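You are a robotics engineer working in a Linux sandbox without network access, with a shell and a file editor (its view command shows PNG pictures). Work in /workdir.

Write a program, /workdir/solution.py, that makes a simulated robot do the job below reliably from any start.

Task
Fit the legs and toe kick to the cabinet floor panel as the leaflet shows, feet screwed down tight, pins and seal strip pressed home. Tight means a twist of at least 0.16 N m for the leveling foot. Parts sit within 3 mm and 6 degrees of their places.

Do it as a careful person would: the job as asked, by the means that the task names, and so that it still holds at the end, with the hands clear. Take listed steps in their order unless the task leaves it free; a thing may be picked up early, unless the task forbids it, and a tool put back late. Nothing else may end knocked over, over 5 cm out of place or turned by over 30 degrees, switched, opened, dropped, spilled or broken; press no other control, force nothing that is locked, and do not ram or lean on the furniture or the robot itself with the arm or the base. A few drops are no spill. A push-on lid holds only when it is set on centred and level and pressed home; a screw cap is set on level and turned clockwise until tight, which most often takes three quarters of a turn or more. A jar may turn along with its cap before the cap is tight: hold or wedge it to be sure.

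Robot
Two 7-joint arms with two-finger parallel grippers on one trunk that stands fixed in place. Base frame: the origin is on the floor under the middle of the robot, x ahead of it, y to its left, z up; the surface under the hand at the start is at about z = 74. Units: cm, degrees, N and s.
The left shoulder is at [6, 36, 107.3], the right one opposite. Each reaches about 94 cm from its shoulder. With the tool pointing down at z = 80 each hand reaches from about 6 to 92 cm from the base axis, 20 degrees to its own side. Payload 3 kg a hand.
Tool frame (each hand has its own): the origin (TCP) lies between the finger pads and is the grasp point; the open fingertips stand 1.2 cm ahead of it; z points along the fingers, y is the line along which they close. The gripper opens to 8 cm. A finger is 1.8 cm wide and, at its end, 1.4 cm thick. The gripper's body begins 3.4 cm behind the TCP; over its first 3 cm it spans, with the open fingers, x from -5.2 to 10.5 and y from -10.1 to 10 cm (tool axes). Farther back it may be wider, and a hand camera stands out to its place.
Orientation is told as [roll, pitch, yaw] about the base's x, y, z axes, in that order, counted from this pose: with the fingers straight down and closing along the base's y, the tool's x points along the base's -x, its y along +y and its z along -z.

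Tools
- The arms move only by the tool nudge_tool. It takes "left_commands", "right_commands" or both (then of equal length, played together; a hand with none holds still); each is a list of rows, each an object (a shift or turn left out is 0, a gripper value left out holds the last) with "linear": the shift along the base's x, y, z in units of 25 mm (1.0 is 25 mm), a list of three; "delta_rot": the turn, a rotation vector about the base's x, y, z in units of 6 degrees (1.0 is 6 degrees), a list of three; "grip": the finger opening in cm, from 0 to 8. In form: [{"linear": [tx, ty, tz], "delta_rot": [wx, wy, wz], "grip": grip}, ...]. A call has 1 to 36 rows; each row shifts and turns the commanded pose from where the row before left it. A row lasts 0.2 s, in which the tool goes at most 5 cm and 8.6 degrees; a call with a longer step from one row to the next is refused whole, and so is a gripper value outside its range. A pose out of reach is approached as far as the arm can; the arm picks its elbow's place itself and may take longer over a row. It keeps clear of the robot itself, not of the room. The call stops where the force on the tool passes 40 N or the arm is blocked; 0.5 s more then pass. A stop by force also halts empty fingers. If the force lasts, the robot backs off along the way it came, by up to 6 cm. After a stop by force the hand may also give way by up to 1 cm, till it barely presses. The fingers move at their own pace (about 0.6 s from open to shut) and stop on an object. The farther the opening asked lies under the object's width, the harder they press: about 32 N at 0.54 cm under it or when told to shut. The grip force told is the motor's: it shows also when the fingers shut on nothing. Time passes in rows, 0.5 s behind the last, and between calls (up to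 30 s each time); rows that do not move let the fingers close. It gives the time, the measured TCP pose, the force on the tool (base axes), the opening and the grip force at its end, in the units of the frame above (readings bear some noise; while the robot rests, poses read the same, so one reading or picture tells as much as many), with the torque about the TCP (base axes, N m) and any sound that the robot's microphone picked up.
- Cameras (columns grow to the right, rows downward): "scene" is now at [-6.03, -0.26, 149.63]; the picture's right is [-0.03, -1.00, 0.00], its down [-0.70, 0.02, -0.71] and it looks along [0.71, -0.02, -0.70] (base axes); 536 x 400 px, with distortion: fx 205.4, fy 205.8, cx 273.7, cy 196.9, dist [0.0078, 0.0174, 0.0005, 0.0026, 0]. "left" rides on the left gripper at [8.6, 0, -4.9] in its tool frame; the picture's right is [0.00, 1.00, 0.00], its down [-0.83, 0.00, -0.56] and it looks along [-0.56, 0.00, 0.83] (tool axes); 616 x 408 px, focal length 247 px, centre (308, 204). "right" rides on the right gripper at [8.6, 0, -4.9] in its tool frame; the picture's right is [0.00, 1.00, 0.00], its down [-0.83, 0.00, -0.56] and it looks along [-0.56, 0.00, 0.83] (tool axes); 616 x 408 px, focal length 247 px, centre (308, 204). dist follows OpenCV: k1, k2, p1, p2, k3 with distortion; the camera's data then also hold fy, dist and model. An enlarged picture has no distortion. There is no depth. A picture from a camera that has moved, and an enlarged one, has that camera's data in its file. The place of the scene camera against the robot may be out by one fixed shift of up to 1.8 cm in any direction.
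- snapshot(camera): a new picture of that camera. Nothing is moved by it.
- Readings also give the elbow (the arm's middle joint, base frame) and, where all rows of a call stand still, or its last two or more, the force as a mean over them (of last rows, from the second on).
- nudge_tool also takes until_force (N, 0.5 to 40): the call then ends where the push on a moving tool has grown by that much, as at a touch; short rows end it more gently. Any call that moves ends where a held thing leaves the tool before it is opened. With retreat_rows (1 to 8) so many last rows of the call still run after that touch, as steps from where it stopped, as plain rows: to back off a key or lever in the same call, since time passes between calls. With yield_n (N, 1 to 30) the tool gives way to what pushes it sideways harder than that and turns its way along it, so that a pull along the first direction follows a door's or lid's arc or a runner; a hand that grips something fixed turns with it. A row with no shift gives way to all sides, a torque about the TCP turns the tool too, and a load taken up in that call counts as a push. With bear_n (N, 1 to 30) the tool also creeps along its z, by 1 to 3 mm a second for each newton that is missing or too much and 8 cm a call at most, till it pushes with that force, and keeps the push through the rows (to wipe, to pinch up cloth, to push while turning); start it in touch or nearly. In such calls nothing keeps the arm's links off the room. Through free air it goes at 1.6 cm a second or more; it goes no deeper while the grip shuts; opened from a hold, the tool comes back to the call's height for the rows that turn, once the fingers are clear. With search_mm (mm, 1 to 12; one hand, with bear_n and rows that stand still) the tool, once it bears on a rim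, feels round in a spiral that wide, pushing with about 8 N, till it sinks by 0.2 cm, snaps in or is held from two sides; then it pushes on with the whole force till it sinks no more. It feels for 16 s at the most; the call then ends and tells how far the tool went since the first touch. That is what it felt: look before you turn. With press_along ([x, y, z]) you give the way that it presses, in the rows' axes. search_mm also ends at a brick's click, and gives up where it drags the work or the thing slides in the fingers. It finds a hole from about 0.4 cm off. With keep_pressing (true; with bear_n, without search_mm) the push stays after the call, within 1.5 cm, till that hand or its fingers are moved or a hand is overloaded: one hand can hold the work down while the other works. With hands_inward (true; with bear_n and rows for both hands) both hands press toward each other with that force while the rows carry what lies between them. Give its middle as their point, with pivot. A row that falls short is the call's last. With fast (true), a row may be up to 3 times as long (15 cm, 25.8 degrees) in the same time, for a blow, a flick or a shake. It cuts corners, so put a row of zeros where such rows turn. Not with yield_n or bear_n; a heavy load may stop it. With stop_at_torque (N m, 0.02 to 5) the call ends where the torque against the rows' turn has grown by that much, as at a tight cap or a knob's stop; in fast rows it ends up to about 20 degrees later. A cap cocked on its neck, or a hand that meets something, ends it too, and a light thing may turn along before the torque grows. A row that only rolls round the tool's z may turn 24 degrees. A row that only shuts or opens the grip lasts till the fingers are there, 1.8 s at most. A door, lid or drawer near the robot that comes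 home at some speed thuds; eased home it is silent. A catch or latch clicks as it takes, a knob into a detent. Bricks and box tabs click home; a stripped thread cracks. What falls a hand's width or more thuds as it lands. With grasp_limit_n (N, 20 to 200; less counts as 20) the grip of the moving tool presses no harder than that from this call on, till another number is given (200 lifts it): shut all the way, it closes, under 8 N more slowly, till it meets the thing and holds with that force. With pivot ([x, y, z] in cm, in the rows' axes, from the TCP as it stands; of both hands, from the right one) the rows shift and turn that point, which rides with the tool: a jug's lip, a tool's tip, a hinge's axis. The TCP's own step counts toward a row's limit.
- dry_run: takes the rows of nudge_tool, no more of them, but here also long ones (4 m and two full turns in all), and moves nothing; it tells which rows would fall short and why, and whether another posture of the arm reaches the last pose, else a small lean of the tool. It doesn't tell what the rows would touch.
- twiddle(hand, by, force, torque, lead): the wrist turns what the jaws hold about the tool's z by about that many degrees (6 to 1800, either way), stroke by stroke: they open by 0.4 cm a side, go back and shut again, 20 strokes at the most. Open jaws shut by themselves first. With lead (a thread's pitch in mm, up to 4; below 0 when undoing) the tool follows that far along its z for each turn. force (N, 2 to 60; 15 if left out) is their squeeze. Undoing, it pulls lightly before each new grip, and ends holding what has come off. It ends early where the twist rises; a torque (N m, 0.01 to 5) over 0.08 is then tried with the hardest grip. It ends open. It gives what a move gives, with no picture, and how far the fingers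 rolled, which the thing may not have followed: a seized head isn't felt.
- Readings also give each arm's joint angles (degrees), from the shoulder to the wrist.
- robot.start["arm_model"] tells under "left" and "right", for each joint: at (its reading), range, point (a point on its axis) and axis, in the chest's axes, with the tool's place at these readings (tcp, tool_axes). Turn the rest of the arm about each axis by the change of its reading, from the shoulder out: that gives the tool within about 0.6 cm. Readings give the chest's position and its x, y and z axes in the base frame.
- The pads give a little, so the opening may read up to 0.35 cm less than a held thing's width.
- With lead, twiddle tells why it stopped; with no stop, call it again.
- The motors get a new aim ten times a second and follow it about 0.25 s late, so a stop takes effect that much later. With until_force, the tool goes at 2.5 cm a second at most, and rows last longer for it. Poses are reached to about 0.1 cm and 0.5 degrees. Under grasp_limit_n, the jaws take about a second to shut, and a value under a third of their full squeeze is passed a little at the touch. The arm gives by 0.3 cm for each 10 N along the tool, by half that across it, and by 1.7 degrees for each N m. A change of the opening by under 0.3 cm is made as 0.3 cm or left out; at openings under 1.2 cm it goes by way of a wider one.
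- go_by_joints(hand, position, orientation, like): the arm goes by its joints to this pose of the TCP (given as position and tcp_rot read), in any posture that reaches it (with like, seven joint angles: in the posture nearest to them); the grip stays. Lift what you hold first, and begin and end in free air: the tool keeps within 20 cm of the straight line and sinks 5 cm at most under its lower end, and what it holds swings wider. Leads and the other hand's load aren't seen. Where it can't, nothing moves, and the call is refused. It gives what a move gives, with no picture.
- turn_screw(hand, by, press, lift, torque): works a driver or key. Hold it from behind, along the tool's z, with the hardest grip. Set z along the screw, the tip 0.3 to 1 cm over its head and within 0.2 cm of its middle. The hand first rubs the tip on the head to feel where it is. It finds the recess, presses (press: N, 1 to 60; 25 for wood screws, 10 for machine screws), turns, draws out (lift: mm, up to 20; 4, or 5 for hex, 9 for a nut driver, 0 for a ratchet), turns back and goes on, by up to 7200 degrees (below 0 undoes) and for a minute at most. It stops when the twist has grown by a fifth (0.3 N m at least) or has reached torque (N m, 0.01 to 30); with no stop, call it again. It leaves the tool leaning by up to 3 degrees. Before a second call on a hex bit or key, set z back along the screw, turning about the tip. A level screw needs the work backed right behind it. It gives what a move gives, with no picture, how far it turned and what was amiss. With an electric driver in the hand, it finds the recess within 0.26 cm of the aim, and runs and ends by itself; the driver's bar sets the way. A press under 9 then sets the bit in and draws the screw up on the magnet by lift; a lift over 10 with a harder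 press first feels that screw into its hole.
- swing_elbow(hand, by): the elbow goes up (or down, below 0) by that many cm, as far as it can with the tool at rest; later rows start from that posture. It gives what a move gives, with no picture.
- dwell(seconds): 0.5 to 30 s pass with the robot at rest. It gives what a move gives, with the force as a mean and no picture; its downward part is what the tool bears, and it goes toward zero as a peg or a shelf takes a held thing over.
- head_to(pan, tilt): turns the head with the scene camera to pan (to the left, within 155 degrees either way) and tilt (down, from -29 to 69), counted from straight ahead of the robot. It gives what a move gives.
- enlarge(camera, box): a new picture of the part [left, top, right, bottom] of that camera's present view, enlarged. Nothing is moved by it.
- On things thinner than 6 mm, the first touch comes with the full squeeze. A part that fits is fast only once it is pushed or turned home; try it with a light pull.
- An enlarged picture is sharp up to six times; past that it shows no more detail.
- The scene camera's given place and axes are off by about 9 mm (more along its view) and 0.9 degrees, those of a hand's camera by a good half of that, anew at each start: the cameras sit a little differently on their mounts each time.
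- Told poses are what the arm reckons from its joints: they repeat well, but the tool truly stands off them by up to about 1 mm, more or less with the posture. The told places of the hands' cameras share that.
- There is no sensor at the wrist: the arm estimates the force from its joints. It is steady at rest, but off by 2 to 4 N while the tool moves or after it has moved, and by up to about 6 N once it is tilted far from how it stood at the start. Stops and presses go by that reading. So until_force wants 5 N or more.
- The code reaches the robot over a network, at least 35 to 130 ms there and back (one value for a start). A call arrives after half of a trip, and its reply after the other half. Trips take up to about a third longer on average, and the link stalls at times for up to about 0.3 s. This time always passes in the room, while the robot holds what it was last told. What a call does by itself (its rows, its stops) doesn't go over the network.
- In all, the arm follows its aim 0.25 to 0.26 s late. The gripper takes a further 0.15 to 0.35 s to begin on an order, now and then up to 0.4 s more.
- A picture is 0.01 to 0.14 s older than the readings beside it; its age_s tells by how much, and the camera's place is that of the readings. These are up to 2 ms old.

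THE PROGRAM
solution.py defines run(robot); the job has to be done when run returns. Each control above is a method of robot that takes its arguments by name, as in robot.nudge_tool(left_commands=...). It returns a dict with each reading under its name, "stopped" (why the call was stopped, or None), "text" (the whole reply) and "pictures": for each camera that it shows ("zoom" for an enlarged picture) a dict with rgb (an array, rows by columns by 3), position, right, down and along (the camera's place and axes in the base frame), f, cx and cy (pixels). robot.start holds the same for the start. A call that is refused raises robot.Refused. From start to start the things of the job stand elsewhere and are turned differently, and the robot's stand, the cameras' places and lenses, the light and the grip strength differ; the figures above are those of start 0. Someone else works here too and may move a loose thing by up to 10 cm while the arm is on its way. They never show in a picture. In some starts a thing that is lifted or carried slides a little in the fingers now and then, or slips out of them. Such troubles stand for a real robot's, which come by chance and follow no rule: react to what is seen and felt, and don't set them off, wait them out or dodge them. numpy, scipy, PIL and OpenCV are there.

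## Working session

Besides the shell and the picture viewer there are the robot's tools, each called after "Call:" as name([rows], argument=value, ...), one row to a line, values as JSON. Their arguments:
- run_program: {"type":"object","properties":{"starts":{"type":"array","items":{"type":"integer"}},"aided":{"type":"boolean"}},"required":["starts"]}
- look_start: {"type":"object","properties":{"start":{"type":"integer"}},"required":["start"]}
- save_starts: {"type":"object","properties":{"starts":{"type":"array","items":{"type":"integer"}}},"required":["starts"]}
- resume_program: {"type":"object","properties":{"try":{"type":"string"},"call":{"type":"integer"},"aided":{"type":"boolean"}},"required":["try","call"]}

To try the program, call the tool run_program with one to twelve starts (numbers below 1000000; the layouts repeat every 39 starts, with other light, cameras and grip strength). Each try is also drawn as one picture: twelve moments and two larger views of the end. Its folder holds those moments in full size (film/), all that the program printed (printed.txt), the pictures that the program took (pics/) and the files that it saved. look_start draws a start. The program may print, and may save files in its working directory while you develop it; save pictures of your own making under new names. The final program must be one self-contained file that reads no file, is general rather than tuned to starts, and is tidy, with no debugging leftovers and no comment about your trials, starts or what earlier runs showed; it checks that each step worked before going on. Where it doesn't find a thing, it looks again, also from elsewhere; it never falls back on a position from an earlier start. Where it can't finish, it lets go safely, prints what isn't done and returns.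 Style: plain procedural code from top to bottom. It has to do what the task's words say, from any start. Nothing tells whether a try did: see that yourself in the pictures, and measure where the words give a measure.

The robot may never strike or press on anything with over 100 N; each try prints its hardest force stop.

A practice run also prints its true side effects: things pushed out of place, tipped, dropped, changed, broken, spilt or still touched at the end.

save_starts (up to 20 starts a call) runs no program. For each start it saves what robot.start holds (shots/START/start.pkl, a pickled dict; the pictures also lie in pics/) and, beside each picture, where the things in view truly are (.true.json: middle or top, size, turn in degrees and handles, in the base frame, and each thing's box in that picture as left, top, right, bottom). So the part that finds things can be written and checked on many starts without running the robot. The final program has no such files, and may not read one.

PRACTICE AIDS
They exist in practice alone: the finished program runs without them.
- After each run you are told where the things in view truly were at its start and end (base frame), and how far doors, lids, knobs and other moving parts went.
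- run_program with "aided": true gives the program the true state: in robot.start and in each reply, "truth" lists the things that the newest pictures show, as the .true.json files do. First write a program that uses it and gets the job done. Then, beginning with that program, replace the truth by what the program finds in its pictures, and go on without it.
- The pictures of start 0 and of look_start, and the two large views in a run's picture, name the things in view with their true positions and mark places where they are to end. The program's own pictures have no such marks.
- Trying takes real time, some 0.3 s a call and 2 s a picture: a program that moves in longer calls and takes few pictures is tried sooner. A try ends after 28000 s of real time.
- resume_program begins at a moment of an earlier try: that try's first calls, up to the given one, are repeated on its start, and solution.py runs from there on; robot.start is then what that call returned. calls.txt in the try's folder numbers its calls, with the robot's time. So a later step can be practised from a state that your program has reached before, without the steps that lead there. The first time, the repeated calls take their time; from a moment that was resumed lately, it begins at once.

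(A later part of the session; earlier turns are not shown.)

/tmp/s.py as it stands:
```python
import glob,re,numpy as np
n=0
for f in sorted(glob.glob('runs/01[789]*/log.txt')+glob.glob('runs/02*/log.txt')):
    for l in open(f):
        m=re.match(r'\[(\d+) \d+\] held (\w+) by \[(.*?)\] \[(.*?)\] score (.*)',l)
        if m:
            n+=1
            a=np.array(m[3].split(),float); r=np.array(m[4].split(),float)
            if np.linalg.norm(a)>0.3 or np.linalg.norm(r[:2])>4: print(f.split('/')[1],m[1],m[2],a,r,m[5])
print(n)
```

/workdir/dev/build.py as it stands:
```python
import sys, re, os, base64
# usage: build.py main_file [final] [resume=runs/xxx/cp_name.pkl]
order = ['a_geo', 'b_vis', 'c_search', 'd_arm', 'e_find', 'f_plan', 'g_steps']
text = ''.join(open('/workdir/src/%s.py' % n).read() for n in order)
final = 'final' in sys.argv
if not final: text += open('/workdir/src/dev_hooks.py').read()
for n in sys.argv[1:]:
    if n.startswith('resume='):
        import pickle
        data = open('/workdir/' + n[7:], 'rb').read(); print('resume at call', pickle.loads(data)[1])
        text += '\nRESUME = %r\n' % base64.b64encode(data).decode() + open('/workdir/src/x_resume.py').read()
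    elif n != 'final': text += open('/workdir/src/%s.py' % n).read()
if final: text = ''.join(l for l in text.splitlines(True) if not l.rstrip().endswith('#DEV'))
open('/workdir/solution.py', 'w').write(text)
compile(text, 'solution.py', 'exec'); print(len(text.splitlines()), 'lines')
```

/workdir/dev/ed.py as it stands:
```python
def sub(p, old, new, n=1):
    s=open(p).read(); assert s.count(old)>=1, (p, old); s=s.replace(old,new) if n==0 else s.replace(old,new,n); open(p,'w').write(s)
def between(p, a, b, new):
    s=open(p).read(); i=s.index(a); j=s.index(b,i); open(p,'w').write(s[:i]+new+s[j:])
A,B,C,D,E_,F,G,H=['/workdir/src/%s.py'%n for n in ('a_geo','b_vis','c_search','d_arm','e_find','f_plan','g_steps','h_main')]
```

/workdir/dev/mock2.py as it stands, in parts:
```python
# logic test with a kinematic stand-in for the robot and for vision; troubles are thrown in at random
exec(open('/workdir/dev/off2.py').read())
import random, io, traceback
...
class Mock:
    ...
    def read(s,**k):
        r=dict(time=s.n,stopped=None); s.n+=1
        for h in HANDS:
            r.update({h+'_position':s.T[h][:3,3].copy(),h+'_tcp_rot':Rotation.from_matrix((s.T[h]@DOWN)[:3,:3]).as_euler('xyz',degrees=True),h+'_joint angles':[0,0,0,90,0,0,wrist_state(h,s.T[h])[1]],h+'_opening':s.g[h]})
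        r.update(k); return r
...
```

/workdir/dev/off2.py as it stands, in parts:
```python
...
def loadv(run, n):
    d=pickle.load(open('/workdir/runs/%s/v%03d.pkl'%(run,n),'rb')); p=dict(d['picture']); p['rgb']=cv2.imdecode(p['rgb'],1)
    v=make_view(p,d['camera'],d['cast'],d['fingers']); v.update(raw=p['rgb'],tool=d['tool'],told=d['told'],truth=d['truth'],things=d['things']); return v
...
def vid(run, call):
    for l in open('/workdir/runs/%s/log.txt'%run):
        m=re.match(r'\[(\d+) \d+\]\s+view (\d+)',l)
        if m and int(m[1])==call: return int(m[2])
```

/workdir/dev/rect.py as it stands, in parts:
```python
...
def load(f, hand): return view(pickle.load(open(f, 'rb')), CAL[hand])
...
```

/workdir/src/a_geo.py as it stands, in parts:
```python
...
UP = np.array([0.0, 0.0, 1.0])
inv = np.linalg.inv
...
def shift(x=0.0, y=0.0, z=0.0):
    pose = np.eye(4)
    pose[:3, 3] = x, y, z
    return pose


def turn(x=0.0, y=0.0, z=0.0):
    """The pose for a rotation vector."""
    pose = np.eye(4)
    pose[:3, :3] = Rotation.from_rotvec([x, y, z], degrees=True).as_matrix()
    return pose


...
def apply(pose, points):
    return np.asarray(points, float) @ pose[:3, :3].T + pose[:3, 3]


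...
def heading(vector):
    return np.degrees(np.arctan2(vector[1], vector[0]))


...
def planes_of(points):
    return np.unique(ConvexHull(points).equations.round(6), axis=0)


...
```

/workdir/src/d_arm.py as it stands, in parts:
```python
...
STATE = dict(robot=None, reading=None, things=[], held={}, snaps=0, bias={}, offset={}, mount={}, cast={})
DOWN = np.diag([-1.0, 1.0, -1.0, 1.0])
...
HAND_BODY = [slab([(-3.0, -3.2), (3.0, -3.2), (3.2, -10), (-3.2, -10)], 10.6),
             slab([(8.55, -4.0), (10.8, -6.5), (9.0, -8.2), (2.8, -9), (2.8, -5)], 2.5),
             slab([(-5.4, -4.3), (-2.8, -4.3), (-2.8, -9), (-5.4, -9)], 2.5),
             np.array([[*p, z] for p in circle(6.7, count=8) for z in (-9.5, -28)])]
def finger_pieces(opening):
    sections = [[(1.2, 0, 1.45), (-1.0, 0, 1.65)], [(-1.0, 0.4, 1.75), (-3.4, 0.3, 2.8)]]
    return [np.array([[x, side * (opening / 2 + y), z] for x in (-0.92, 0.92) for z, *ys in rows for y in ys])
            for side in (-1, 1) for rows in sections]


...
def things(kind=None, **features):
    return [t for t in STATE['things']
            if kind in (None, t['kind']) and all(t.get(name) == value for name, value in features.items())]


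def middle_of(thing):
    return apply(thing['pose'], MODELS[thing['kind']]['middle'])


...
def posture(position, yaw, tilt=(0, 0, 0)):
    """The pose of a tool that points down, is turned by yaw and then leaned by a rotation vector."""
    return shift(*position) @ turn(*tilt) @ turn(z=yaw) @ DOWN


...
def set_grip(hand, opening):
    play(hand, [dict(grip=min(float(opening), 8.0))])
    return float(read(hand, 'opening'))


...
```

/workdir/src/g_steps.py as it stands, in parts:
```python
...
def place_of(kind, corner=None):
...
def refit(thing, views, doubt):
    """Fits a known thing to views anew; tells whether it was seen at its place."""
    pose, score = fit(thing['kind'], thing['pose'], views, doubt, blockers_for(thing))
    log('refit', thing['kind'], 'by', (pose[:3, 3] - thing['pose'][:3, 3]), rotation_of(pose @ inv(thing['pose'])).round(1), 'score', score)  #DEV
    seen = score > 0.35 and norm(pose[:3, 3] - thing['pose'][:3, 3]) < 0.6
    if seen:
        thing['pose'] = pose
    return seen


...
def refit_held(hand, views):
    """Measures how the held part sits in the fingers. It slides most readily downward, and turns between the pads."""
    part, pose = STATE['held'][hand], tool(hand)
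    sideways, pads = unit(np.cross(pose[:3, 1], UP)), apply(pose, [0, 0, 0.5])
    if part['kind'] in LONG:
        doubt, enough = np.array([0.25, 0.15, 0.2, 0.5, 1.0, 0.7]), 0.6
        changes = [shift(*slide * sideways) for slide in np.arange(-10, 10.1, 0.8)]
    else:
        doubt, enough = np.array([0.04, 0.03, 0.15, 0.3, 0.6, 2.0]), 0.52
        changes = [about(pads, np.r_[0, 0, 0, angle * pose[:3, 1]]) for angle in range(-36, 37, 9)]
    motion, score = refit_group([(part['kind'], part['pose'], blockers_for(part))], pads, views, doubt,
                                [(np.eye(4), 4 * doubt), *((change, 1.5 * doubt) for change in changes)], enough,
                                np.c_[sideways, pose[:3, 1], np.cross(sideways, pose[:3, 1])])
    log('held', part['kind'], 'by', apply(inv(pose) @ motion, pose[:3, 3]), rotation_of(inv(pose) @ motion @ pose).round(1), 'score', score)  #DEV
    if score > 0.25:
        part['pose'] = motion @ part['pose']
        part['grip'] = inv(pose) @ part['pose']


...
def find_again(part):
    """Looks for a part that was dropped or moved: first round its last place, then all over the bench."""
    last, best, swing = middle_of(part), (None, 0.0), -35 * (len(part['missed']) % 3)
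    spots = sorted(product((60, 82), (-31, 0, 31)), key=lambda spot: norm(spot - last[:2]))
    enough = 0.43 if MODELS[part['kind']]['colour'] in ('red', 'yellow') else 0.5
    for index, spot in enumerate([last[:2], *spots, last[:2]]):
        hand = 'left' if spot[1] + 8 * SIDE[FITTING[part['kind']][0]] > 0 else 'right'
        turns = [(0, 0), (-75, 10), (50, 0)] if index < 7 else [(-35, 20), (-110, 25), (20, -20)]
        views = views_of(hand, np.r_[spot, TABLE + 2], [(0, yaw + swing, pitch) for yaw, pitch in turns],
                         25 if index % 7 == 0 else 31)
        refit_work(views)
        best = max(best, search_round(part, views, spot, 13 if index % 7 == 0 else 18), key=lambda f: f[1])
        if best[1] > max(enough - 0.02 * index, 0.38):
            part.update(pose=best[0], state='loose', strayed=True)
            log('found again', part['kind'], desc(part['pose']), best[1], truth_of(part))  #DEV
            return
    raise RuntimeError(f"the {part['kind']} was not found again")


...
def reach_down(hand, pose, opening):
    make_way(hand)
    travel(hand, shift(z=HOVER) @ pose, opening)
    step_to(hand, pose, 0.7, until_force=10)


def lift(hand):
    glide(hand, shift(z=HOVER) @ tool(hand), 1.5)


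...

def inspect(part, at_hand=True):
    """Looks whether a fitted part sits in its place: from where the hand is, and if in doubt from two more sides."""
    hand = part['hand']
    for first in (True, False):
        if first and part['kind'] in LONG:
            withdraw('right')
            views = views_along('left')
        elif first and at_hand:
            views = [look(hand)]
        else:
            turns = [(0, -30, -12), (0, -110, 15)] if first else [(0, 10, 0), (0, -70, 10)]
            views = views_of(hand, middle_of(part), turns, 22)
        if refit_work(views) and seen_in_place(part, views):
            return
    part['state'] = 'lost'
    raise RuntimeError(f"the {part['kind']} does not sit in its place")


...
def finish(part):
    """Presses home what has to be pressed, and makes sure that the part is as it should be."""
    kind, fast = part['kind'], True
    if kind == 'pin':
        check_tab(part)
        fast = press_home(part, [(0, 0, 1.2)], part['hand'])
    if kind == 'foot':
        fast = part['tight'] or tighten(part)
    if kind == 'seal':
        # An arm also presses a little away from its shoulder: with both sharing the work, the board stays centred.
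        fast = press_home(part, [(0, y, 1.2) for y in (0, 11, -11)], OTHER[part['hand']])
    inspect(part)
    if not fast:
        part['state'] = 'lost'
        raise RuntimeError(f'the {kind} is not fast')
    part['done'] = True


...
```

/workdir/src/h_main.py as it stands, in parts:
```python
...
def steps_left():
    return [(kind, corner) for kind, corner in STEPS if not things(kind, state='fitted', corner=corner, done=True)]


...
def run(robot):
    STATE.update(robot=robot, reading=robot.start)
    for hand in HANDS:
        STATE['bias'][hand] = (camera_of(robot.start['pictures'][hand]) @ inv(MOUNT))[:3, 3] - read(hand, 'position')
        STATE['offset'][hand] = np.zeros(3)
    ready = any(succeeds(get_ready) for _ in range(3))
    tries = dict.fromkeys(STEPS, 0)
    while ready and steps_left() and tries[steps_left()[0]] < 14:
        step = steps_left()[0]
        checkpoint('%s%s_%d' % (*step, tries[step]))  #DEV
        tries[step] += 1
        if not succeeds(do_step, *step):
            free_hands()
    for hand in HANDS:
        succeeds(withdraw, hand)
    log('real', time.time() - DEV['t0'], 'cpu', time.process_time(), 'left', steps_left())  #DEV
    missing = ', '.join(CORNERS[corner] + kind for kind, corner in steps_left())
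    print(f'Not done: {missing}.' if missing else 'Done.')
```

```bash
cd /workdir; cp -r src dev/old/src_028; cat > /tmp/e.py <<'E'
exec(open('/workdir/dev/ed.py').read())
sub(G,"doubt, enough = np.array([0.25, 0.15, 0.2, 0.5, 1.0, 0.7]), 0.6","doubt, enough = np.array([0.25, 0.09, 0.2, 0.5, 1.0, 0.5]), 0.7")
sub(G,'''def inspect(part, at_hand=True):''','''def square_board(board):
    """Shuts the fingers on a board where it ought to be, if it stands so far off that it draws the legs aside."""
    place = place_of('board')
    if abs(apply(inv(place) @ board['pose'], [[0, -11.2, 0], [0, 11.2, 0]])[:, 0]).max() > 0.22:
        reach_down('right', posture(apply(place, 7.4 * UP), heading(place[:3, 1])), 3.5)
        set_grip('right', 0)
        set_grip('right', 3.5)
        lift('right')
        inspect(board)


def inspect(part, at_hand=True):''')
sub(G,'''    inspect(part)
    if not fast:''','''    inspect(part)
    if kind == 'board':
        square_board(part)
    if not fast:''')
sub(G,'''    last, best, swing = middle_of(part), (None, 0.0), -35 * (len(part['missed']) % 3)
''','''    part['searches'] = part.get('searches', 0) + 1
    last, best, swing = middle_of(part), (None, 0.0), -35 * ((len(part['missed']) + part['searches'] - 1) % 3)
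''')
sub(G,"part.update(pose=best[0], state='loose', strayed=True)","part.update(pose=best[0], state='loose', strayed=True, searches=0)")
sub(H,"while ready and steps_left() and tries[steps_left()[0]] < 14:","while ready and steps_left() and tries[steps_left()[0]] < 14 and not things(searches=3):")
E
python3 /tmp/e.py
cat > /tmp/c.py <<'E'
exec(open('/workdir/dev/off2.py').read())
import glob, time
def case(run,kind):
    L=open('/workdir/runs/%s/log.txt'%run).read().splitlines()
    idx=[i for i,l in enumerate(L) if 'held %s by'%kind in l]
    if not idx: return
    i=idx[-1]
    vs=[int(re.search(r'view (\d+)',l)[1]) for l in L[:i] if re.search(r'\]\s+view \d+',l)][-2:]
    mv=[l for l in L[:i] if re.search(r'\.\s+r ',l)][-1]
    nums=[np.array(x.split(),float) for x in re.findall(r'\[([-0-9. ]+)\]',mv)[1:3]]
    views=[loadv(run,n) for n in vs]
    STATE['things']=[dict(t,missed=[],barred=[]) for t in views[-1]['things']]
    b=[t for t in STATE['things'] if t['kind']==kind][0]
    T=shift(*nums[0])@turn(z=nums[1][2])@turn(y=nums[1][1])@turn(x=nums[1][0])@DOWN
    for v in views: v['blockers']+= [planes_of(apply(T,corners)) for corners in HAND_BODY+finger_pieces(1.61 if kind=='board' else 2.11)]
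    return views,b,T,L[i]
for kind in ('board','seal'):
  for run in sorted(os.path.basename(p) for p in glob.glob('/workdir/runs/02[68]_*')):
    c=case(run,kind)
    if not c: continue
    views,b,T,old=c
    tool=lambda h:T
    STATE['held']={'right':b}
    out=[]
    log=lambda *a: out.append(' '.join(str(round(x,3) if isinstance(x,float) else x) for x in a[3:]))
    t=time.time(); refit_held('right',views)
    print(run[4:], re.sub(' +',' ',out[0]+' || '+old.split('by')[1]), '%.1fs'%(time.time()-t))
E
python3 /tmp/c.py
```

```text
start196 [ 0.115 0.002 -0.139] [ 0.2 0.1 -0.1] score 0.805 || [ 0.115 0.002 -0.139] [ 0.2 0.1 -0.1] score 0.804 0.1s
start197 [ 0.053 -0.036 -0.193] [0.6 0. 0. ] score 0.757 || [ 0.053 -0.036 -0.192] [0.6 0. 0. ] score 0.756 0.1s
start198 [ 0.112 -0.037 -0.093] [ 0.2 0. -0.5] score 0.729 || [ 0.114 -0.048 -0.087] [ 0.2 0. -0.6] score 0.704 0.1s
start199 [ 0.213 -0.013 -0.154] [ 0.1 -0. -0.6] score 0.769 || [ 0.214 -0.015 -0.154] [ 0.1 -0. -0.6] score 0.769 0.1s
start200 [ 0.049 -0.052 -0.119] [-0.1 0.3 -0.2] score 0.787 || [ 0.05 -0.057 -0.115] [-0.1 0.3 -0.2] score 0.785 0.1s
start201 [ 0.107 -0.142 -0.045] [-0.2 0.1 -0.8] score 0.718 || [ 0.107 -0.149 -0.041] [-0.2 0.1 -0.8] score 0.716 0.1s
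start202 [ 0.044 0.016 -0.15 ] [ 0.4 -0. -0. ] score 0.759 || [ 0.044 0.016 -0.15 ] [ 0.4 -0. -0. ] score 0.759 0.1s
start203 [ 0.189 0.039 -0.1 ] [ 0. 0.2 -0.4] score 0.72 || [ 0.188 0.039 -0.1 ] [ 0. 0.2 -0.4] score 0.717 0.1s
start204 [ 0.075 0.014 -0.197] [ 0.4 0.4 -0.2] score 0.665 || [ 0.075 0.014 -0.196] [ 0.4 0.4 -0.2] score 0.664 2.8s
start205 [ 0.227 -0.06 -0.085] [-0.2 0.1 -0.2] score 0.702 || [ 0.227 -0.063 -0.084] [-0.2 0.1 -0.2] score 0.703 0.1s
start206 [ 0.234 0.07 -0.009] [-0.2 0.1 -0.6] score 0.765 || [ 0.234 0.07 -0.008] [-0.2 0.1 -0.6] score 0.765 0.1s
start207 [ 0.184 -0.072 -0.12 ] [-0.1 0.3 -0.4] score 0.703 || [ 0.182 -0.074 -0.125] [-0.1 0.3 -0.4] score 0.703 0.1s
start208 [ 0.055 -0.059 -0.194] [ 0.3 0.5 -0.2] score 0.724 || [ 0.055 0.247 -0.251] [0.2 0.6 0.9] score 0.646 0.1s
start209 [ 0.123 -0.025 -0.12 ] [ 0.5 -0. -0.3] score 0.776 || [ 0.123 -0.026 -0.119] [ 0.5 -0. -0.3] score 0.775 0.1s
start210 [ 0.095 -0.072 -0.082] [-0.1 0. -0.3] score 0.73 || [ 0.096 -0.074 -0.08 ] [-0.1 0. -0.3] score 0.729 0.1s
start211 [ 0.078 -0.013 -0.09 ] [ 0.1 0. -0.2] score 0.754 || [ 0.078 -0.013 -0.091] [ 0.1 0. -0.2] score 0.754 0.1s
start213 [ 0.008 -0.136 -0.195] [ 0.6 0.2 -0.4] score 0.756 || [ 0.012 -0.155 -0.18 ] [ 0.6 0.2 -0.5] score 0.752 0.1s
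start214 [ 0.289 -0.032 -0.109] [ 0.2 0.2 -0.3] score 0.748 || [ 0.289 -0.033 -0.109] [ 0.2 0.2 -0.3] score 0.747 0.1s
start196 [ 0.314 0.036 -0.138] [ 0.5 0.2 -0. ] score 0.781 || [ 0.314 0.034 -0.138] [ 0.5 0.2 -0. ] score 0.779 0.1s
start197 [ 0.278 -0.117 0.038] [-0.1 0.7 -0.5] score 0.73 || [ 0.279 -0.119 0.039] [-0.1 0.7 -0.5] score 0.732 0.1s
start198 [ 0.075 -0.043 -0.032] [ 0.8 -0.1 -0.9] score 0.728 || [ 0.077 -0.059 -0.02 ] [ 0.8 -0.1 -0.9] score 0.732 0.1s
start199 [ 0.301 -0.006 -0.067] [ 0.2 -0. -0.5] score 0.692 || [ 0.302 -0.007 -0.067] [ 0.2 -0. -0.5] score 0.692 1.9s
start200 [ 0.103 -0.056 -0.045] [ 0.5 -0. -0.2] score 0.675 || [ 0.102 -0.056 -0.045] [ 0.5 -0. -0.2] score 0.676 1.9s
start201 [-0.11 -0.088 -0.057] [ 0.7 -0. -0.9] score 0.696 || [-0.109 -0.093 -0.056] [ 0.7 -0. -0.9] score 0.697 2.0s
start202 [ 0.035 0.027 -0.065] [-0. 0.3 0.2] score 0.73 || [ 0.036 0.026 -0.066] [-0. 0.3 0.2] score 0.73 0.1s
start203 [ 0.161 -0.032 0.022] [ 0.8 -0.5 -0.5] score 0.656 || [ 0.166 -0.043 0.03 ] [ 0.7 -0.5 -0.5] score 0.653 2.0s
start204 [ 0.241 -0.005 -0.175] [ 0.1 -0. -0.7] score 0.557 || [ 0.242 -0.013 -0.172] [ 0.1 -0. -0.7] score 0.557 2.1s
start205 [ 0.064 -0.051 -0.149] [-0.2 0.1 -0.8] score 0.662 || [ 0.064 -0.053 -0.148] [-0.2 0.1 -0.8] score 0.662 1.9s
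start206 [0.144 0.062 0.003] [ 1.3 -0.4 -0.7] score 0.673 || [0.143 0.065 0. ] [ 1.3 -0.4 -0.6] score 0.673 1.9s
start207 [-0.062 -0.018 -0.01 ] [ 0.8 -0.1 -0.7] score 0.623 || [-0.06 -0.02 -0.012] [ 0.8 -0.1 -0.7] score 0.623 1.9s
start208 [ 0.241 -0.008 -0.232] [-0.1 0.1 -0.1] score 0.692 || [ 0.242 -0.006 -0.231] [-0.1 0.1 -0.1] score 0.692 2.0s
start209 [ 0.265 -0.11 -0.092] [ 0.6 -0.1 -0.6] score 0.705 || [ 0.265 -0.114 -0.087] [ 0.6 -0.1 -0.6] score 0.704 0.1s
start210 [ 0.136 -0.1 -0.051] [ 1.5 -0.4 -0.6] score 0.633 || [ 0.136 -0.105 -0.049] [ 1.5 -0.4 -0.6] score 0.633 1.9s
start211 [ 0.174 -0.015 0.023] [ 0.5 -0.2 -0.1] score 0.704 || [ 0.175 -0.016 0.026] [ 0.5 -0.2 -0.1] score 0.701 0.1s
start213 [ 0.243 -0.135 0.058] [ 0.5 -0.5 -0.4] score 0.706 || [ 0.244 -0.137 0.061] [ 0.5 -0.5 -0.4] score 0.706 0.1s
start214 [ 0.216 -0.063 0.083] [ 0.2 -4.9 -0.3] score 0.609 || [ 0.236 -0.071 0.091] [ 0.1 -4.9 -0.3] score 0.614 1.9s
```

```bash
cd /workdir; python3 - <<'E'
import pickle
s,n=pickle.load(open('runs/028_start208/cp_sealNone_0.pkl','rb'))
for t in s['things']:
    if t['kind']=='board': t['done']=False
pickle.dump((s,n),open('runs/028_start208/cp_mod.pkl','wb'))
E
python3 dev/build.py h_main resume=runs/028_start208/cp_mod.pkl; cat src/x_resume.py; sed -n 370,375p runs/028_start208/calls.txt | cut -c1-150
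```

```text
resume at call 372
1976 lines

_run = run
def run(robot):
    global get_ready
    resume(robot)
    bias = dict(STATE['bias']); offset = dict(STATE['offset'])
    for t in things(): t.setdefault('barred', []); t.setdefault('missed', [])
    def get_ready(): STATE['bias'], STATE['offset'] = bias, offset
    class R:
        Refused = robot.Refused
        start = dict(STATE['reading'], pictures={h: dict(position=[0,0,0], right=[1,0,0], down=[0,1,0], along=[0,0,1]) for h in HANDS})
        def __getattr__(self, n): return getattr(robot, n)
    _run(R())
370 1127.4 s snapshot
371 1130.3 s nudge_tool
372 1130.3 s snapshot
373 1142.6 s nudge_tool
374 1147.1 s nudge_tool
375 1147.2 s snapshot
```

Call:
resume_program(try="028_start208", call=372)

```text
start 208: the program ran to its end; ended at 1283 s after 54 calls; force stops 0; side effects: none; picture: runs/029_start208/film.png
truly, at the start (base frame, cm): cabinet floor panel middle [69.2, 0.6, 74.9], turned -91.0 degrees; leg socket middle [57.2, 37.2, 77.1], turned -86.0 degrees; cabinet leg middle [88.8, 41.7, 77.6], turned -62.0 degrees; leg socket middle [57.9, 25.7, 77.1], turned -86.0 degrees; cabinet leg middle [87.3, 34.5, 77.6], turned -97.0 degrees; leg socket middle [65.1, 37.7, 77.1], turned -86.0 degrees; cabinet leg middle [80.4, 30.2, 77.6], turned -70.0 degrees; leg socket middle [65.9, 26.2, 77.1], turned -86.0 degrees; cabinet leg middle [82.7, 21.5, 77.6], turned -97.0 degrees; toe kick clip middle [87.6, -34.1, 75.7], turned -92.0 degrees; toe kick clip middle [78.2, -39.6, 75.7], turned -93.0 degrees; toe kick board middle [70.1, -21.1, 78.7], turned 1.0 degrees; locking pin middle [72.0, 40.3, 76.3], turned -86.0 degrees; leveling foot middle [58.7, -33.7, 76.3],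 turned -93.0 degrees; locking pin middle [72.3, 34.8, 76.3], turned -86.0 degrees; leveling foot middle [58.3, -41.9, 76.3], turned -93.0 degrees
truly, at the end (base frame, cm): cabinet floor panel middle [62.5, 0.3, 74.9], turned -89.0 degrees; leg socket middle [53.1, -9.9, 76.3], turned 89.0 degrees; cabinet leg middle [52.9, 11.3, 79.9], turned -93.0 degrees; leg socket middle [52.9, 10.2, 76.3], turned -91.0 degrees; cabinet leg middle [53.1, -11.1, 79.9], turned 177.0 degrees; leg socket middle [70.1, -9.7, 76.3], turned 91.0 degrees; cabinet leg middle [69.9, 11.6, 79.9], turned -92.0 degrees; leg socket middle [69.9, 10.4, 76.3], turned -90.0 degrees; cabinet leg middle [70.1, -10.9, 79.9], turned -89.0 degrees; toe kick clip middle [70.8, -10.9, 79.7], turned -89.0 degrees; toe kick clip middle [70.6, 11.6, 79.7], turned -89.0 degrees; toe kick board middle [73.9, 0.3, 79.9], turned -89.0 degrees; locking pin middle [70.1, -7.2, 76.0], turned -131.0 degrees; leveling foot middle [69.9, 11.6, 83.2], turned -118.0 degrees; locking pin middle [69.9, 8.0, 76.0], turned -112.0 degrees; leveling foot middle [70.1, -10.9, 83.2], turned 121.0 degrees
Done.
```

```bash
cd /workdir; ls runs | tail -3; grep -v "^\[[0-9 ]*\]     " runs/029_start208/log.txt | cut -c1-170 | head -30; diff -r src dev/old/src_028
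```

```text
028_start213
028_start214
029_start208
[372 1130] CHECKPOINT boardNone_0 call 372
[376 1136] refit work by [-0.026 -0.007 -0.019] [0. 0. 0.] score 0.581
[376 1136] in place board None [ 0.26 -0.08 -0.08] yaw 0.6 lean 0.3 score 0.764 None
[387 1172] refit work by [-0.027 -0.062 -0.003] [-0.   0.   0.2] score 0.605
[387 1172] in place board None [ 0.05 -0.09 -0.01] yaw -0.2 lean 0.2 score 0.771 None
[387 1172] CHECKPOINT sealNone_0 call 387
[387 1172] choose seal right cost 1.363 [ 70.9 -26.7  76.   -2.3   0.   -0.    0. ] [74.4  0.1 85.3 90.5  0.  -0.   0. ] open 3.5 at [0.   0.   1.95]
[390 1188] refit seal by [ 0.219  0.073 -0.037] [-0.  -0.1  0. ] score 0.76
[399 1205] held seal by [ 0.345 -0.036 -0.204] [0.5 0.3 0.1] score 0.681
[399 1205] refit work by [-0.     0.016  0.005] [-0. -0. -0.] score 0.597
[399 1205] in place board None [ 0.06 -0.09  0.03] yaw -0.0 lean 0.1 score 0.791 None
[400 1214] seal 1.4 [ 0.052 -0.05   1.398] [0.1 0.1 0.1]
[401 1216] seal 1.1 [-0.028  0.     1.118] [0.1 0.1 0.1]
[402 1218] seal -0.4 [0.012 0.03  0.138] [-0.2  0.1 -0.1]
[409 1237] pressed 24 0.133
[413 1245] pressed 24 0.163
[419 1261] pressed 24 0.082
[425 1272] refit work by [-0.023 -0.004 -0.062] [ 0.   0.  -0.1] score 0.544
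[425 1272] in place seal None [ 0.04 -0.01 -0.04] yaw -179.9 lean 1.1 score 0.711 None
[426 1283] real 2155.34 cpu 34.913 left []
diff -r src/g_steps.py dev/old/src_028/g_steps.py
87c87
<         doubt, enough = np.array([0.25, 0.09, 0.2, 0.5, 1.0, 0.5]), 0.7
---
>         doubt, enough = np.array([0.25, 0.15, 0.2, 0.5, 1.0, 0.7]), 0.6
164,165c164
<     part['searches'] = part.get('searches', 0) + 1
<     last, best, swing = middle_of(part), (None, 0.0), -35 * ((len(part['missed']) + part['searches'] - 1) % 3)
---
>     last, best, swing = middle_of(part), (None, 0.0), -35 * (len(part['missed']) % 3)
176c175
<             part.update(pose=best[0], state='loose', strayed=True, searches=0)
---
>             part.update(pose=best[0], state='loose', strayed=True)
641,651d639
< def square_board(board):
<     """Shuts the fingers on a board where it ought to be, if it stands so far off that it draws the legs aside."""
<     place = place_of('board')
<     if abs(apply(inv(place) @ board['pose'], [[0, -11.2, 0], [0, 11.2, 0]])[:, 0]).max() > 0.22:
<         reach_down('right', posture(apply(place, 7.4 * UP), heading(place[:3, 1])), 3.5)
<         set_grip('right', 0)
<         set_grip('right', 3.5)
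<         lift('right')
<         inspect(board)
< 
< 
692,693d679
<     if kind == 'board':
<         square_board(part)
diff -r src/h_main.py dev/old/src_028/h_main.py
88c88
<     while ready and steps_left() and tries[steps_left()[0]] < 14 and not things(searches=3):
---
>     while ready and steps_left() and tries[steps_left()[0]] < 14:
```

```bash
cd /workdir; (timeout 500 python3 dev/mock.py 3 0.05 2>&1 | tail -5); python3 dev/build.py h_main final; awk 'length>120' solution.py; grep -n -i -E "#DEV|truth|pickle|open\(|log\(|start [0-9]|trial run" solution.py | head; python3 -m pyflakes solution.py 2>&1 | head; sed -n 1,30p solution.py; cp solution.py dev/final_030.py
```

```text
the socket is not where it was
the clip slipped out of the fingers
Done.
calls 406 s 19
1896 lines
python3.13: No module named pyflakes
"""Fits sockets, pins, legs, clips, feet, toe kick and seal strip to a cabinet floor panel.

Lengths are in cm, angles in degrees, poses are 4 x 4 matrices in the base frame.
Each part is a small solid model whose outline is fitted to the hand cameras' pictures.
"""
from itertools import product

import cv2
import numpy as np
from scipy.ndimage import gaussian_filter1d, map_coordinates, maximum_filter1d
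from scipy.optimize import least_squares
from scipy.spatial import ConvexHull
from scipy.spatial.transform import Rotation
from scipy.special import expit

HANDS = ('left', 'right')
TABLE = 74.0
UP = np.array([0.0, 0.0, 1.0])
inv = np.linalg.inv
norm = np.linalg.norm


# ---------------------------------------------------------------- poses

def shift(x=0.0, y=0.0, z=0.0):
    pose = np.eye(4)
    pose[:3, 3] = x, y, z
    return pose
```

Call:
run_program(starts=[27,28,29,30,31,32], aided=false)

```text
start 27: the program ran to its end; ended at 1302 s after 412 calls; force stops 0; side effects: none; picture: runs/030_start27/film.png
truly, at the start (base frame, cm): cabinet floor panel middle [71.7, 0.1, 74.9], turned -96.0 degrees; leg socket middle [58.9, 40.5, 77.1], turned -88.0 degrees; cabinet leg middle [95.5, 31.6, 77.6], turned -59.0 degrees; leg socket middle [59.2, 29.0, 77.1], turned -88.0 degrees; cabinet leg middle [88.9, 23.8, 77.6], turned -103.0 degrees; leg socket middle [66.9, 40.7, 77.1], turned -88.0 degrees; cabinet leg middle [81.8, 27.3, 77.6], turned -99.0 degrees; leg socket middle [67.2, 29.2, 77.1], turned -88.0 degrees; cabinet leg middle [83.7, 21.2, 77.6], turned -90.0 degrees; toe kick clip middle [83.1, -34.3, 75.7], turned -67.0 degrees; toe kick clip middle [88.5, -43.3, 75.7], turned -94.0 degrees; toe kick board middle [70.9, -22.8, 78.7], turned -2.0 degrees; locking pin middle [73.8, 43.1, 76.3], turned -88.0 degrees; leveling foot middle [62.1, -34.3, 76.3], turned -86.0 degrees; locking pin middle [74.0, 37.6, 76.3], turned -88.0 degrees; leveling foot middle [62.8, -42.5, 76.3], turned -86.0 degrees
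truly, at the end (base frame, cm): cabinet floor panel middle [61.9, -0.3, 74.9], turned -90.0 degrees; leg socket middle [52.4, -10.4, 76.3], turned 89.0 degrees; cabinet leg middle [52.4, 10.8, 79.9], turned -93.0 degrees; leg socket middle [52.4, 9.7, 76.3], turned -91.0 degrees; cabinet leg middle [52.3, -11.6, 79.9], turned 177.0 degrees; leg socket middle [69.4, -10.4, 76.3], turned 89.0 degrees; cabinet leg middle [69.3, -11.6, 79.9], turned -91.0 degrees; leg socket middle [69.4, 9.7, 76.3], turned -90.0 degrees; cabinet leg middle [69.3, 10.8, 79.9], turned -91.0 degrees; toe kick clip middle [70.1, 10.8, 79.7], turned -90.0 degrees; toe kick clip middle [70.0, -11.5, 79.7], turned -90.0 degrees; toe kick board middle [73.2, -0.4, 79.9], turned -90.0 degrees; locking pin middle [69.4, -7.9, 76.1], turned -133.0 degrees; leveling foot middle [69.3, 10.8, 83.2], turned -108.0 degrees; locking pin middle [69.4, 7.3, 76.0], turned -117.0 degrees; leveling foot middle [69.3, -11.6, 83.2], turned 121.0 degrees
Done.

start 28: the program ran to its end; ended at 1261 s after 409 calls; force stops 0; side effects: none; picture: runs/030_start28/film.png
truly, at the start (base frame, cm): cabinet floor panel middle [75.0, 0.0, 74.9], turned -86.0 degrees; leg socket middle [59.6, 36.6, 77.1], turned -97.0 degrees; cabinet leg middle [95.4, 36.5, 77.6], turned -112.0 degrees; leg socket middle [58.2, 25.2, 77.1], turned -97.0 degrees; cabinet leg middle [88.9, 20.4, 77.6], turned -74.0 degrees; leg socket middle [67.5, 35.7, 77.1], turned -97.0 degrees; cabinet leg middle [82.9, 29.4, 77.6], turned -98.0 degrees; leg socket middle [66.2, 24.3, 77.1], turned -97.0 degrees; cabinet leg middle [81.8, 23.7, 77.6], turned -96.0 degrees; toe kick clip middle [79.2, -34.2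, 75.7], turned -98.0 degrees; toe kick clip middle [84.4, -43.8, 75.7], turned -96.0 degrees; toe kick board middle [72.0, -22.6, 78.7], turned -1.0 degrees; locking pin middle [74.7, 37.0, 76.3], turned -97.0 degrees; leveling foot middle [59.4, -35.1, 76.3], turned -91.0 degrees; locking pin middle [74.1, 31.6, 76.3], turned -97.0 degrees; leveling foot middle [59.2, -43.3, 76.3], turned -91.0 degrees
truly, at the end (base frame, cm): cabinet floor panel middle [62.4, -0.1, 74.9], turned -90.0 degrees; leg socket middle [52.9, -10.2, 76.3], turned 89.0 degrees; cabinet leg middle [52.8, 11.0, 79.9], turned -93.0 degrees; leg socket middle [52.8, 9.9, 76.3], turned -91.0 degrees; cabinet leg middle [52.9, -11.4, 79.9], turned -92.0 degrees; leg socket middle [69.9, -10.1, 76.3], turned 89.0 degrees; cabinet leg middle [69.8, 11.2, 79.9], turned -92.0 degrees; leg socket middle [69.8, 10.0, 76.3], turned -91.0 degrees; cabinet leg middle [69.9, -11.2, 79.9], turned -93.0 degrees; toe kick clip middle [70.4, 11.2, 79.7], turned -90.0 degrees; toe kick clip middle [70.6, -11.2, 79.7], turned -90.0 degrees; toe kick board middle [73.6, 0.1, 79.9], turned -90.0 degrees; locking pin middle [69.9, -7.6, 76.0], turned -130.0 degrees; leveling foot middle [69.8, 11.2, 83.2], turned -159.0 degrees; locking pin middle [69.8, 7.6, 76.0], turned -127.0 degrees; leveling foot middle [69.9, -11.2, 83.2], turned 119.0 degrees
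Done.

start 29: the program ran to its end; ended at 1316 s after 438 calls; force stops 0; side effects: none; picture: runs/030_start29/film.png
truly, at the start (base frame, cm): cabinet floor panel middle [70.9, -0.5, 74.9], turned -94.0 degrees; leg socket middle [59.3, 37.7, 77.1], turned -80.0 degrees; cabinet leg middle [87.3, 38.7, 77.6], turned -88.0 degrees; leg socket middle [61.4, 26.4, 77.1], turned -80.0 degrees; cabinet leg middle [91.2, 33.5, 77.6], turned -109.0 degrees; leg socket middle [67.2, 39.2, 77.1], turned -80.0 degrees; cabinet leg middle [83.4, 27.9, 77.6], turned -87.0 degrees; leg socket middle [69.2, 27.9, 77.1], turned -80.0 degrees; cabinet leg middle [84.6, 21.5, 77.6], turned -109.0 degrees; toe kick clip middle [76.2, -34.0, 75.7], turned -79.0 degrees; toe kick clip middle [90.2, -41.0, 75.7], turned -119.0 degrees; toe kick board middle [75.0, -22.0, 78.7], turned -5.0 degrees; locking pin middle [73.7, 42.5, 76.3], turned -80.0 degrees; leveling foot middle [57.3, -35.2, 76.3], turned -86.0 degrees; locking pin middle [74.6, 37.1, 76.3], turned -80.0 degrees; leveling foot middle [57.9, -43.4, 76.3], turned -86.0 degrees
truly, at the end (base frame, cm): cabinet floor panel middle [62.5, -0.1, 74.9], turned -91.0 degrees; leg socket middle [52.9, -10.0, 76.3], turned 88.0 degrees; cabinet leg middle [52.9, -11.2, 79.9], turned -94.0 degrees; leg socket middle [53.2, 10.1, 76.3], turned -92.0 degrees; cabinet leg middle [53.2, 11.2, 79.9], turned 178.0 degrees; leg socket middle [69.9, -10.2, 76.3], turned 88.0 degrees; cabinet leg middle [70.1, 11.0, 79.9], turned -92.0 degrees; leg socket middle [70.1, 9.9, 76.3], turned -91.0 degrees; cabinet leg middle [69.9, -11.4, 79.9], turned 177.0 degrees; toe kick clip middle [70.8,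 11.0, 79.7], turned -90.0 degrees; toe kick clip middle [70.6, -11.4, 79.7], turned -90.0 degrees; toe kick board middle [73.9, -0.2, 79.9], turned -90.0 degrees; locking pin middle [70.0, -7.8, 76.0], turned -134.0 degrees; leveling foot middle [70.1, 11.0, 83.2], turned -167.0 degrees; locking pin middle [70.1, 7.4, 76.0], turned -131.0 degrees; leveling foot middle [69.9, -11.4, 83.2], turned 128.0 degrees
Done.

start 30: the program ran to its end; ended at 1263 s after 413 calls; force stops 0; side effects: none; picture: runs/030_start30/film.png
truly, at the start (base frame, cm): cabinet floor panel middle [73.2, 0.2, 74.9], turned -86.0 degrees; leg socket middle [62.5, 40.6, 77.1], turned -94.0 degrees; cabinet leg middle [92.8, 34.9, 77.6], turned -63.0 degrees; leg socket middle [61.7, 29.1, 77.1], turned -94.0 degrees; cabinet leg middle [93.3, 28.0, 77.6], turned -94.0 degrees; leg socket middle [70.5, 40.0, 77.1], turned -94.0 degrees; cabinet leg middle [85.0, 28.7, 77.6], turned -99.0 degrees; leg socket middle [69.7, 28.5, 77.1], turned -94.0 degrees; cabinet leg middle [86.5, 19.9, 77.6], turned -90.0 degrees; toe kick clip middle [84.3, -34.0, 75.7], turned -72.0 degrees; toe kick clip middle [75.0, -40.8, 75.7], turned -121.0 degrees; toe kick board middle [71.2, -22.9, 78.7], turned -1.0 degrees; locking pin middle [77.6, 41.6, 76.3], turned -94.0 degrees; leveling foot middle [57.0, -35.7, 76.3], turned -84.0 degrees; locking pin middle [77.2, 36.2, 76.3], turned -94.0 degrees; leveling foot middle [57.9, -43.8, 76.3], turned -84.0 degrees
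truly, at the end (base frame, cm): cabinet floor panel middle [62.5, -0.1, 74.9], turned -90.0 degrees; leg socket middle [52.9, -10.1, 76.3], turned 88.0 degrees; cabinet leg middle [53.1, 11.2, 79.9], turned -93.0 degrees; leg socket middle [53.1, 10.0, 76.3], turned -92.0 degrees; cabinet leg middle [52.9, -11.2, 79.9], turned -94.0 degrees; leg socket middle [69.9, -10.2, 76.3], turned 89.0 degrees; cabinet leg middle [70.1, 11.1, 79.9], turned -91.0 degrees; leg socket middle [70.1, 10.0, 76.3], turned -92.0 degrees; cabinet leg middle [69.9, -11.3, 79.9], turned -92.0 degrees; toe kick clip middle [70.7, -11.4, 79.7], turned -90.0 degrees; toe kick clip middle [70.8, 11.0, 79.7], turned -90.0 degrees; toe kick board middle [74.0, -0.2, 79.9], turned -90.0 degrees; locking pin middle [69.9, -7.7, 76.0], turned -139.0 degrees; leveling foot middle [70.1, 11.1, 83.2], turned -149.0 degrees; locking pin middle [70.0, 7.5, 76.0], turned -130.0 degrees; leveling foot middle [69.9, -11.3, 83.2], turned 125.0 degrees
Done.

start 31: the program ran to its end; ended at 1275 s after 429 calls; force stops 0; side effects: none; picture: runs/030_start31/film.png
truly, at the start (base frame, cm): cabinet floor panel middle [72.3, 0.3, 74.9], turned -90.0 degrees; leg socket middle [59.4, 36.5, 77.1], turned -81.0 degrees; cabinet leg middle [95.1, 40.4, 77.6], turned -79.0 degrees; leg socket middle [61.3, 25.2, 77.1], turned -81.0 degrees; cabinet leg middle [93.2, 28.2, 77.6], turned -93.0 degrees; leg socket middle [67.3, 37.8, 77.1], turned -81.0 degrees; cabinet leg middle [86.9, 28.4, 77.6], turned -85.0 degrees; leg socket middle [69.2, 26.5, 77.1], turned -81.0 degrees; cabinet leg middle [83.5, 22.9, 77.6], turned -67.0 degrees; toe kick clip middle [80.2, -34.0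, 75.7], turned -90.0 degrees; toe kick clip middle [89.9, -39.2, 75.7], turned -78.0 degrees; toe kick board middle [69.6, -20.0, 78.7], turned 2.0 degrees; locking pin middle [73.8, 41.1, 76.3], turned -81.0 degrees; leveling foot middle [59.2, -34.0, 76.3], turned -93.0 degrees; locking pin middle [74.7, 35.7, 76.3], turned -81.0 degrees; leveling foot middle [58.8, -42.2, 76.3], turned -93.0 degrees
truly, at the end (base frame, cm): cabinet floor panel middle [62.4, -0.1, 74.9], turned -89.0 degrees; leg socket middle [53.0, -10.2, 76.3], turned 89.0 degrees; cabinet leg middle [52.8, 11.0, 79.9], turned -93.0 degrees; leg socket middle [52.8, 9.9, 76.3], turned -91.0 degrees; cabinet leg middle [52.9, -11.4, 79.9], turned 178.0 degrees; leg socket middle [70.0, -10.0, 76.3], turned 89.0 degrees; cabinet leg middle [69.7, 11.2, 79.9], turned -92.0 degrees; leg socket middle [69.7, 10.0, 76.3], turned -90.0 degrees; cabinet leg middle [69.9, -11.2, 79.9], turned -91.0 degrees; toe kick clip middle [70.4, 11.2, 79.7], turned -89.0 degrees; toe kick clip middle [70.6, -11.2, 79.7], turned -89.0 degrees; toe kick board middle [73.7, 0.0, 79.9], turned -89.0 degrees; locking pin middle [69.9, -7.6, 76.0], turned -126.0 degrees; leveling foot middle [69.7, 11.2, 83.2], turned -129.0 degrees; locking pin middle [69.8, 7.6, 76.0], turned -111.0 degrees; leveling foot middle [69.9, -11.2, 83.2], turned -136.0 degrees
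Done.

start 32: the program ran to its end; ended at 1298 s after 425 calls; force stops 0; side effects: none; picture: runs/030_start32/film.png
truly, at the start (base frame, cm): cabinet floor panel middle [69.3, -1.2, 74.9], turned -91.0 degrees; leg socket middle [58.4, 36.0, 77.1], turned -78.0 degrees; cabinet leg middle [90.3, 41.5, 77.6], turned -125.0 degrees; leg socket middle [60.7, 24.7, 77.1], turned -78.0 degrees; cabinet leg middle [90.5, 34.4, 77.6], turned -79.0 degrees; leg socket middle [66.2, 37.6, 77.1], turned -78.0 degrees; cabinet leg middle [83.1, 31.9, 77.6], turned -84.0 degrees; leg socket middle [68.5, 26.4, 77.1], turned -78.0 degrees; cabinet leg middle [82.6, 20.1, 77.6], turned -104.0 degrees; toe kick clip middle [87.1, -33.9, 75.7], turned -84.0 degrees; toe kick clip middle [76.4, -36.0, 75.7], turned -83.0 degrees; toe kick board middle [72.3, -21.9, 78.7], turned 3.0 degrees; locking pin middle [72.6, 41.2, 76.3], turned -78.0 degrees; leveling foot middle [59.0, -35.0, 76.3], turned -88.0 degrees; locking pin middle [73.7, 35.8, 76.3], turned -78.0 degrees; leveling foot middle [59.4, -43.2, 76.3], turned -88.0 degrees
truly, at the end (base frame, cm): cabinet floor panel middle [62.2, 0.0, 74.9], turned -89.0 degrees; leg socket middle [52.8, -10.1, 76.3], turned 89.0 degrees; cabinet leg middle [52.6, 11.1, 79.9], turned 178.0 degrees; leg socket middle [52.6, 10.0, 76.3], turned -91.0 degrees; cabinet leg middle [52.8, -11.3, 79.9], turned -91.0 degrees; leg socket middle [69.9, -9.9, 76.3], turned 90.0 degrees; cabinet leg middle [69.6, 11.3, 79.9], turned -91.0 degrees; leg socket middle [69.6, 10.2, 76.3], turned -90.0 degrees; cabinet leg middle [69.9, -11.1, 79.9], turned -91.0 degrees; toe kick clip middle [70.6, -11.1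, 79.7], turned -89.0 degrees; toe kick clip middle [70.3, 11.4, 79.7], turned -89.0 degrees; toe kick board middle [73.7, 0.2, 79.9], turned -89.0 degrees; locking pin middle [69.8, -7.5, 76.0], turned -125.0 degrees; leveling foot middle [69.6, 11.3, 83.2], turned -113.0 degrees; locking pin middle [69.6, 7.7, 76.0], turned -107.0 degrees; leveling foot middle [69.9, -11.1, 83.2], turned -151.0 degrees
Done.
```

```bash
cd /workdir; cmp solution.py dev/final_030.py && echo same; ls runs/030_start27/pics | tail -6; cat > dev/ends.py <<'E'
import sys, glob, cv2, numpy as np
rows=[]
for d in sys.argv[1:]:
    p=sorted(glob.glob(d+'/pics/*_left.png'), key=lambda s:int(s.split('/')[-1].split('_')[0]))[-2:]
    ims=[cv2.imread(x) for x in p]
    im=np.hstack([cv2.resize(ims[0][20:330,110:520],None,fx=1.4,fy=1.4,interpolation=cv2.INTER_CUBIC), cv2.resize(ims[1][20:330,210:420],None,fx=1.4,fy=1.4,interpolation=cv2.INTER_CUBIC)])
    cv2.putText(im,d.split('/')[-1],(5,18),0,0.6,(255,0,255),2); rows.append(im)
if len(rows)%2: rows.append(0*rows[0])
cv2.imwrite('/tmp/m.png',np.vstack([np.hstack(rows[i:i+2]) for i in range(0,len(rows),2)]))
E
python3 dev/ends.py runs/030_start*; for d in runs/030_*; do echo $d $(cat $d/printed.txt); done
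```

```text
same
432_left.json
432_left.png
457_left.json
457_left.png
459_left.json
459_left.png
runs/030_start27 Done.
runs/030_start28 Done.
runs/030_start29 Done.
runs/030_start30 Done.
runs/030_start31 Done.
runs/030_start32 Done.
```

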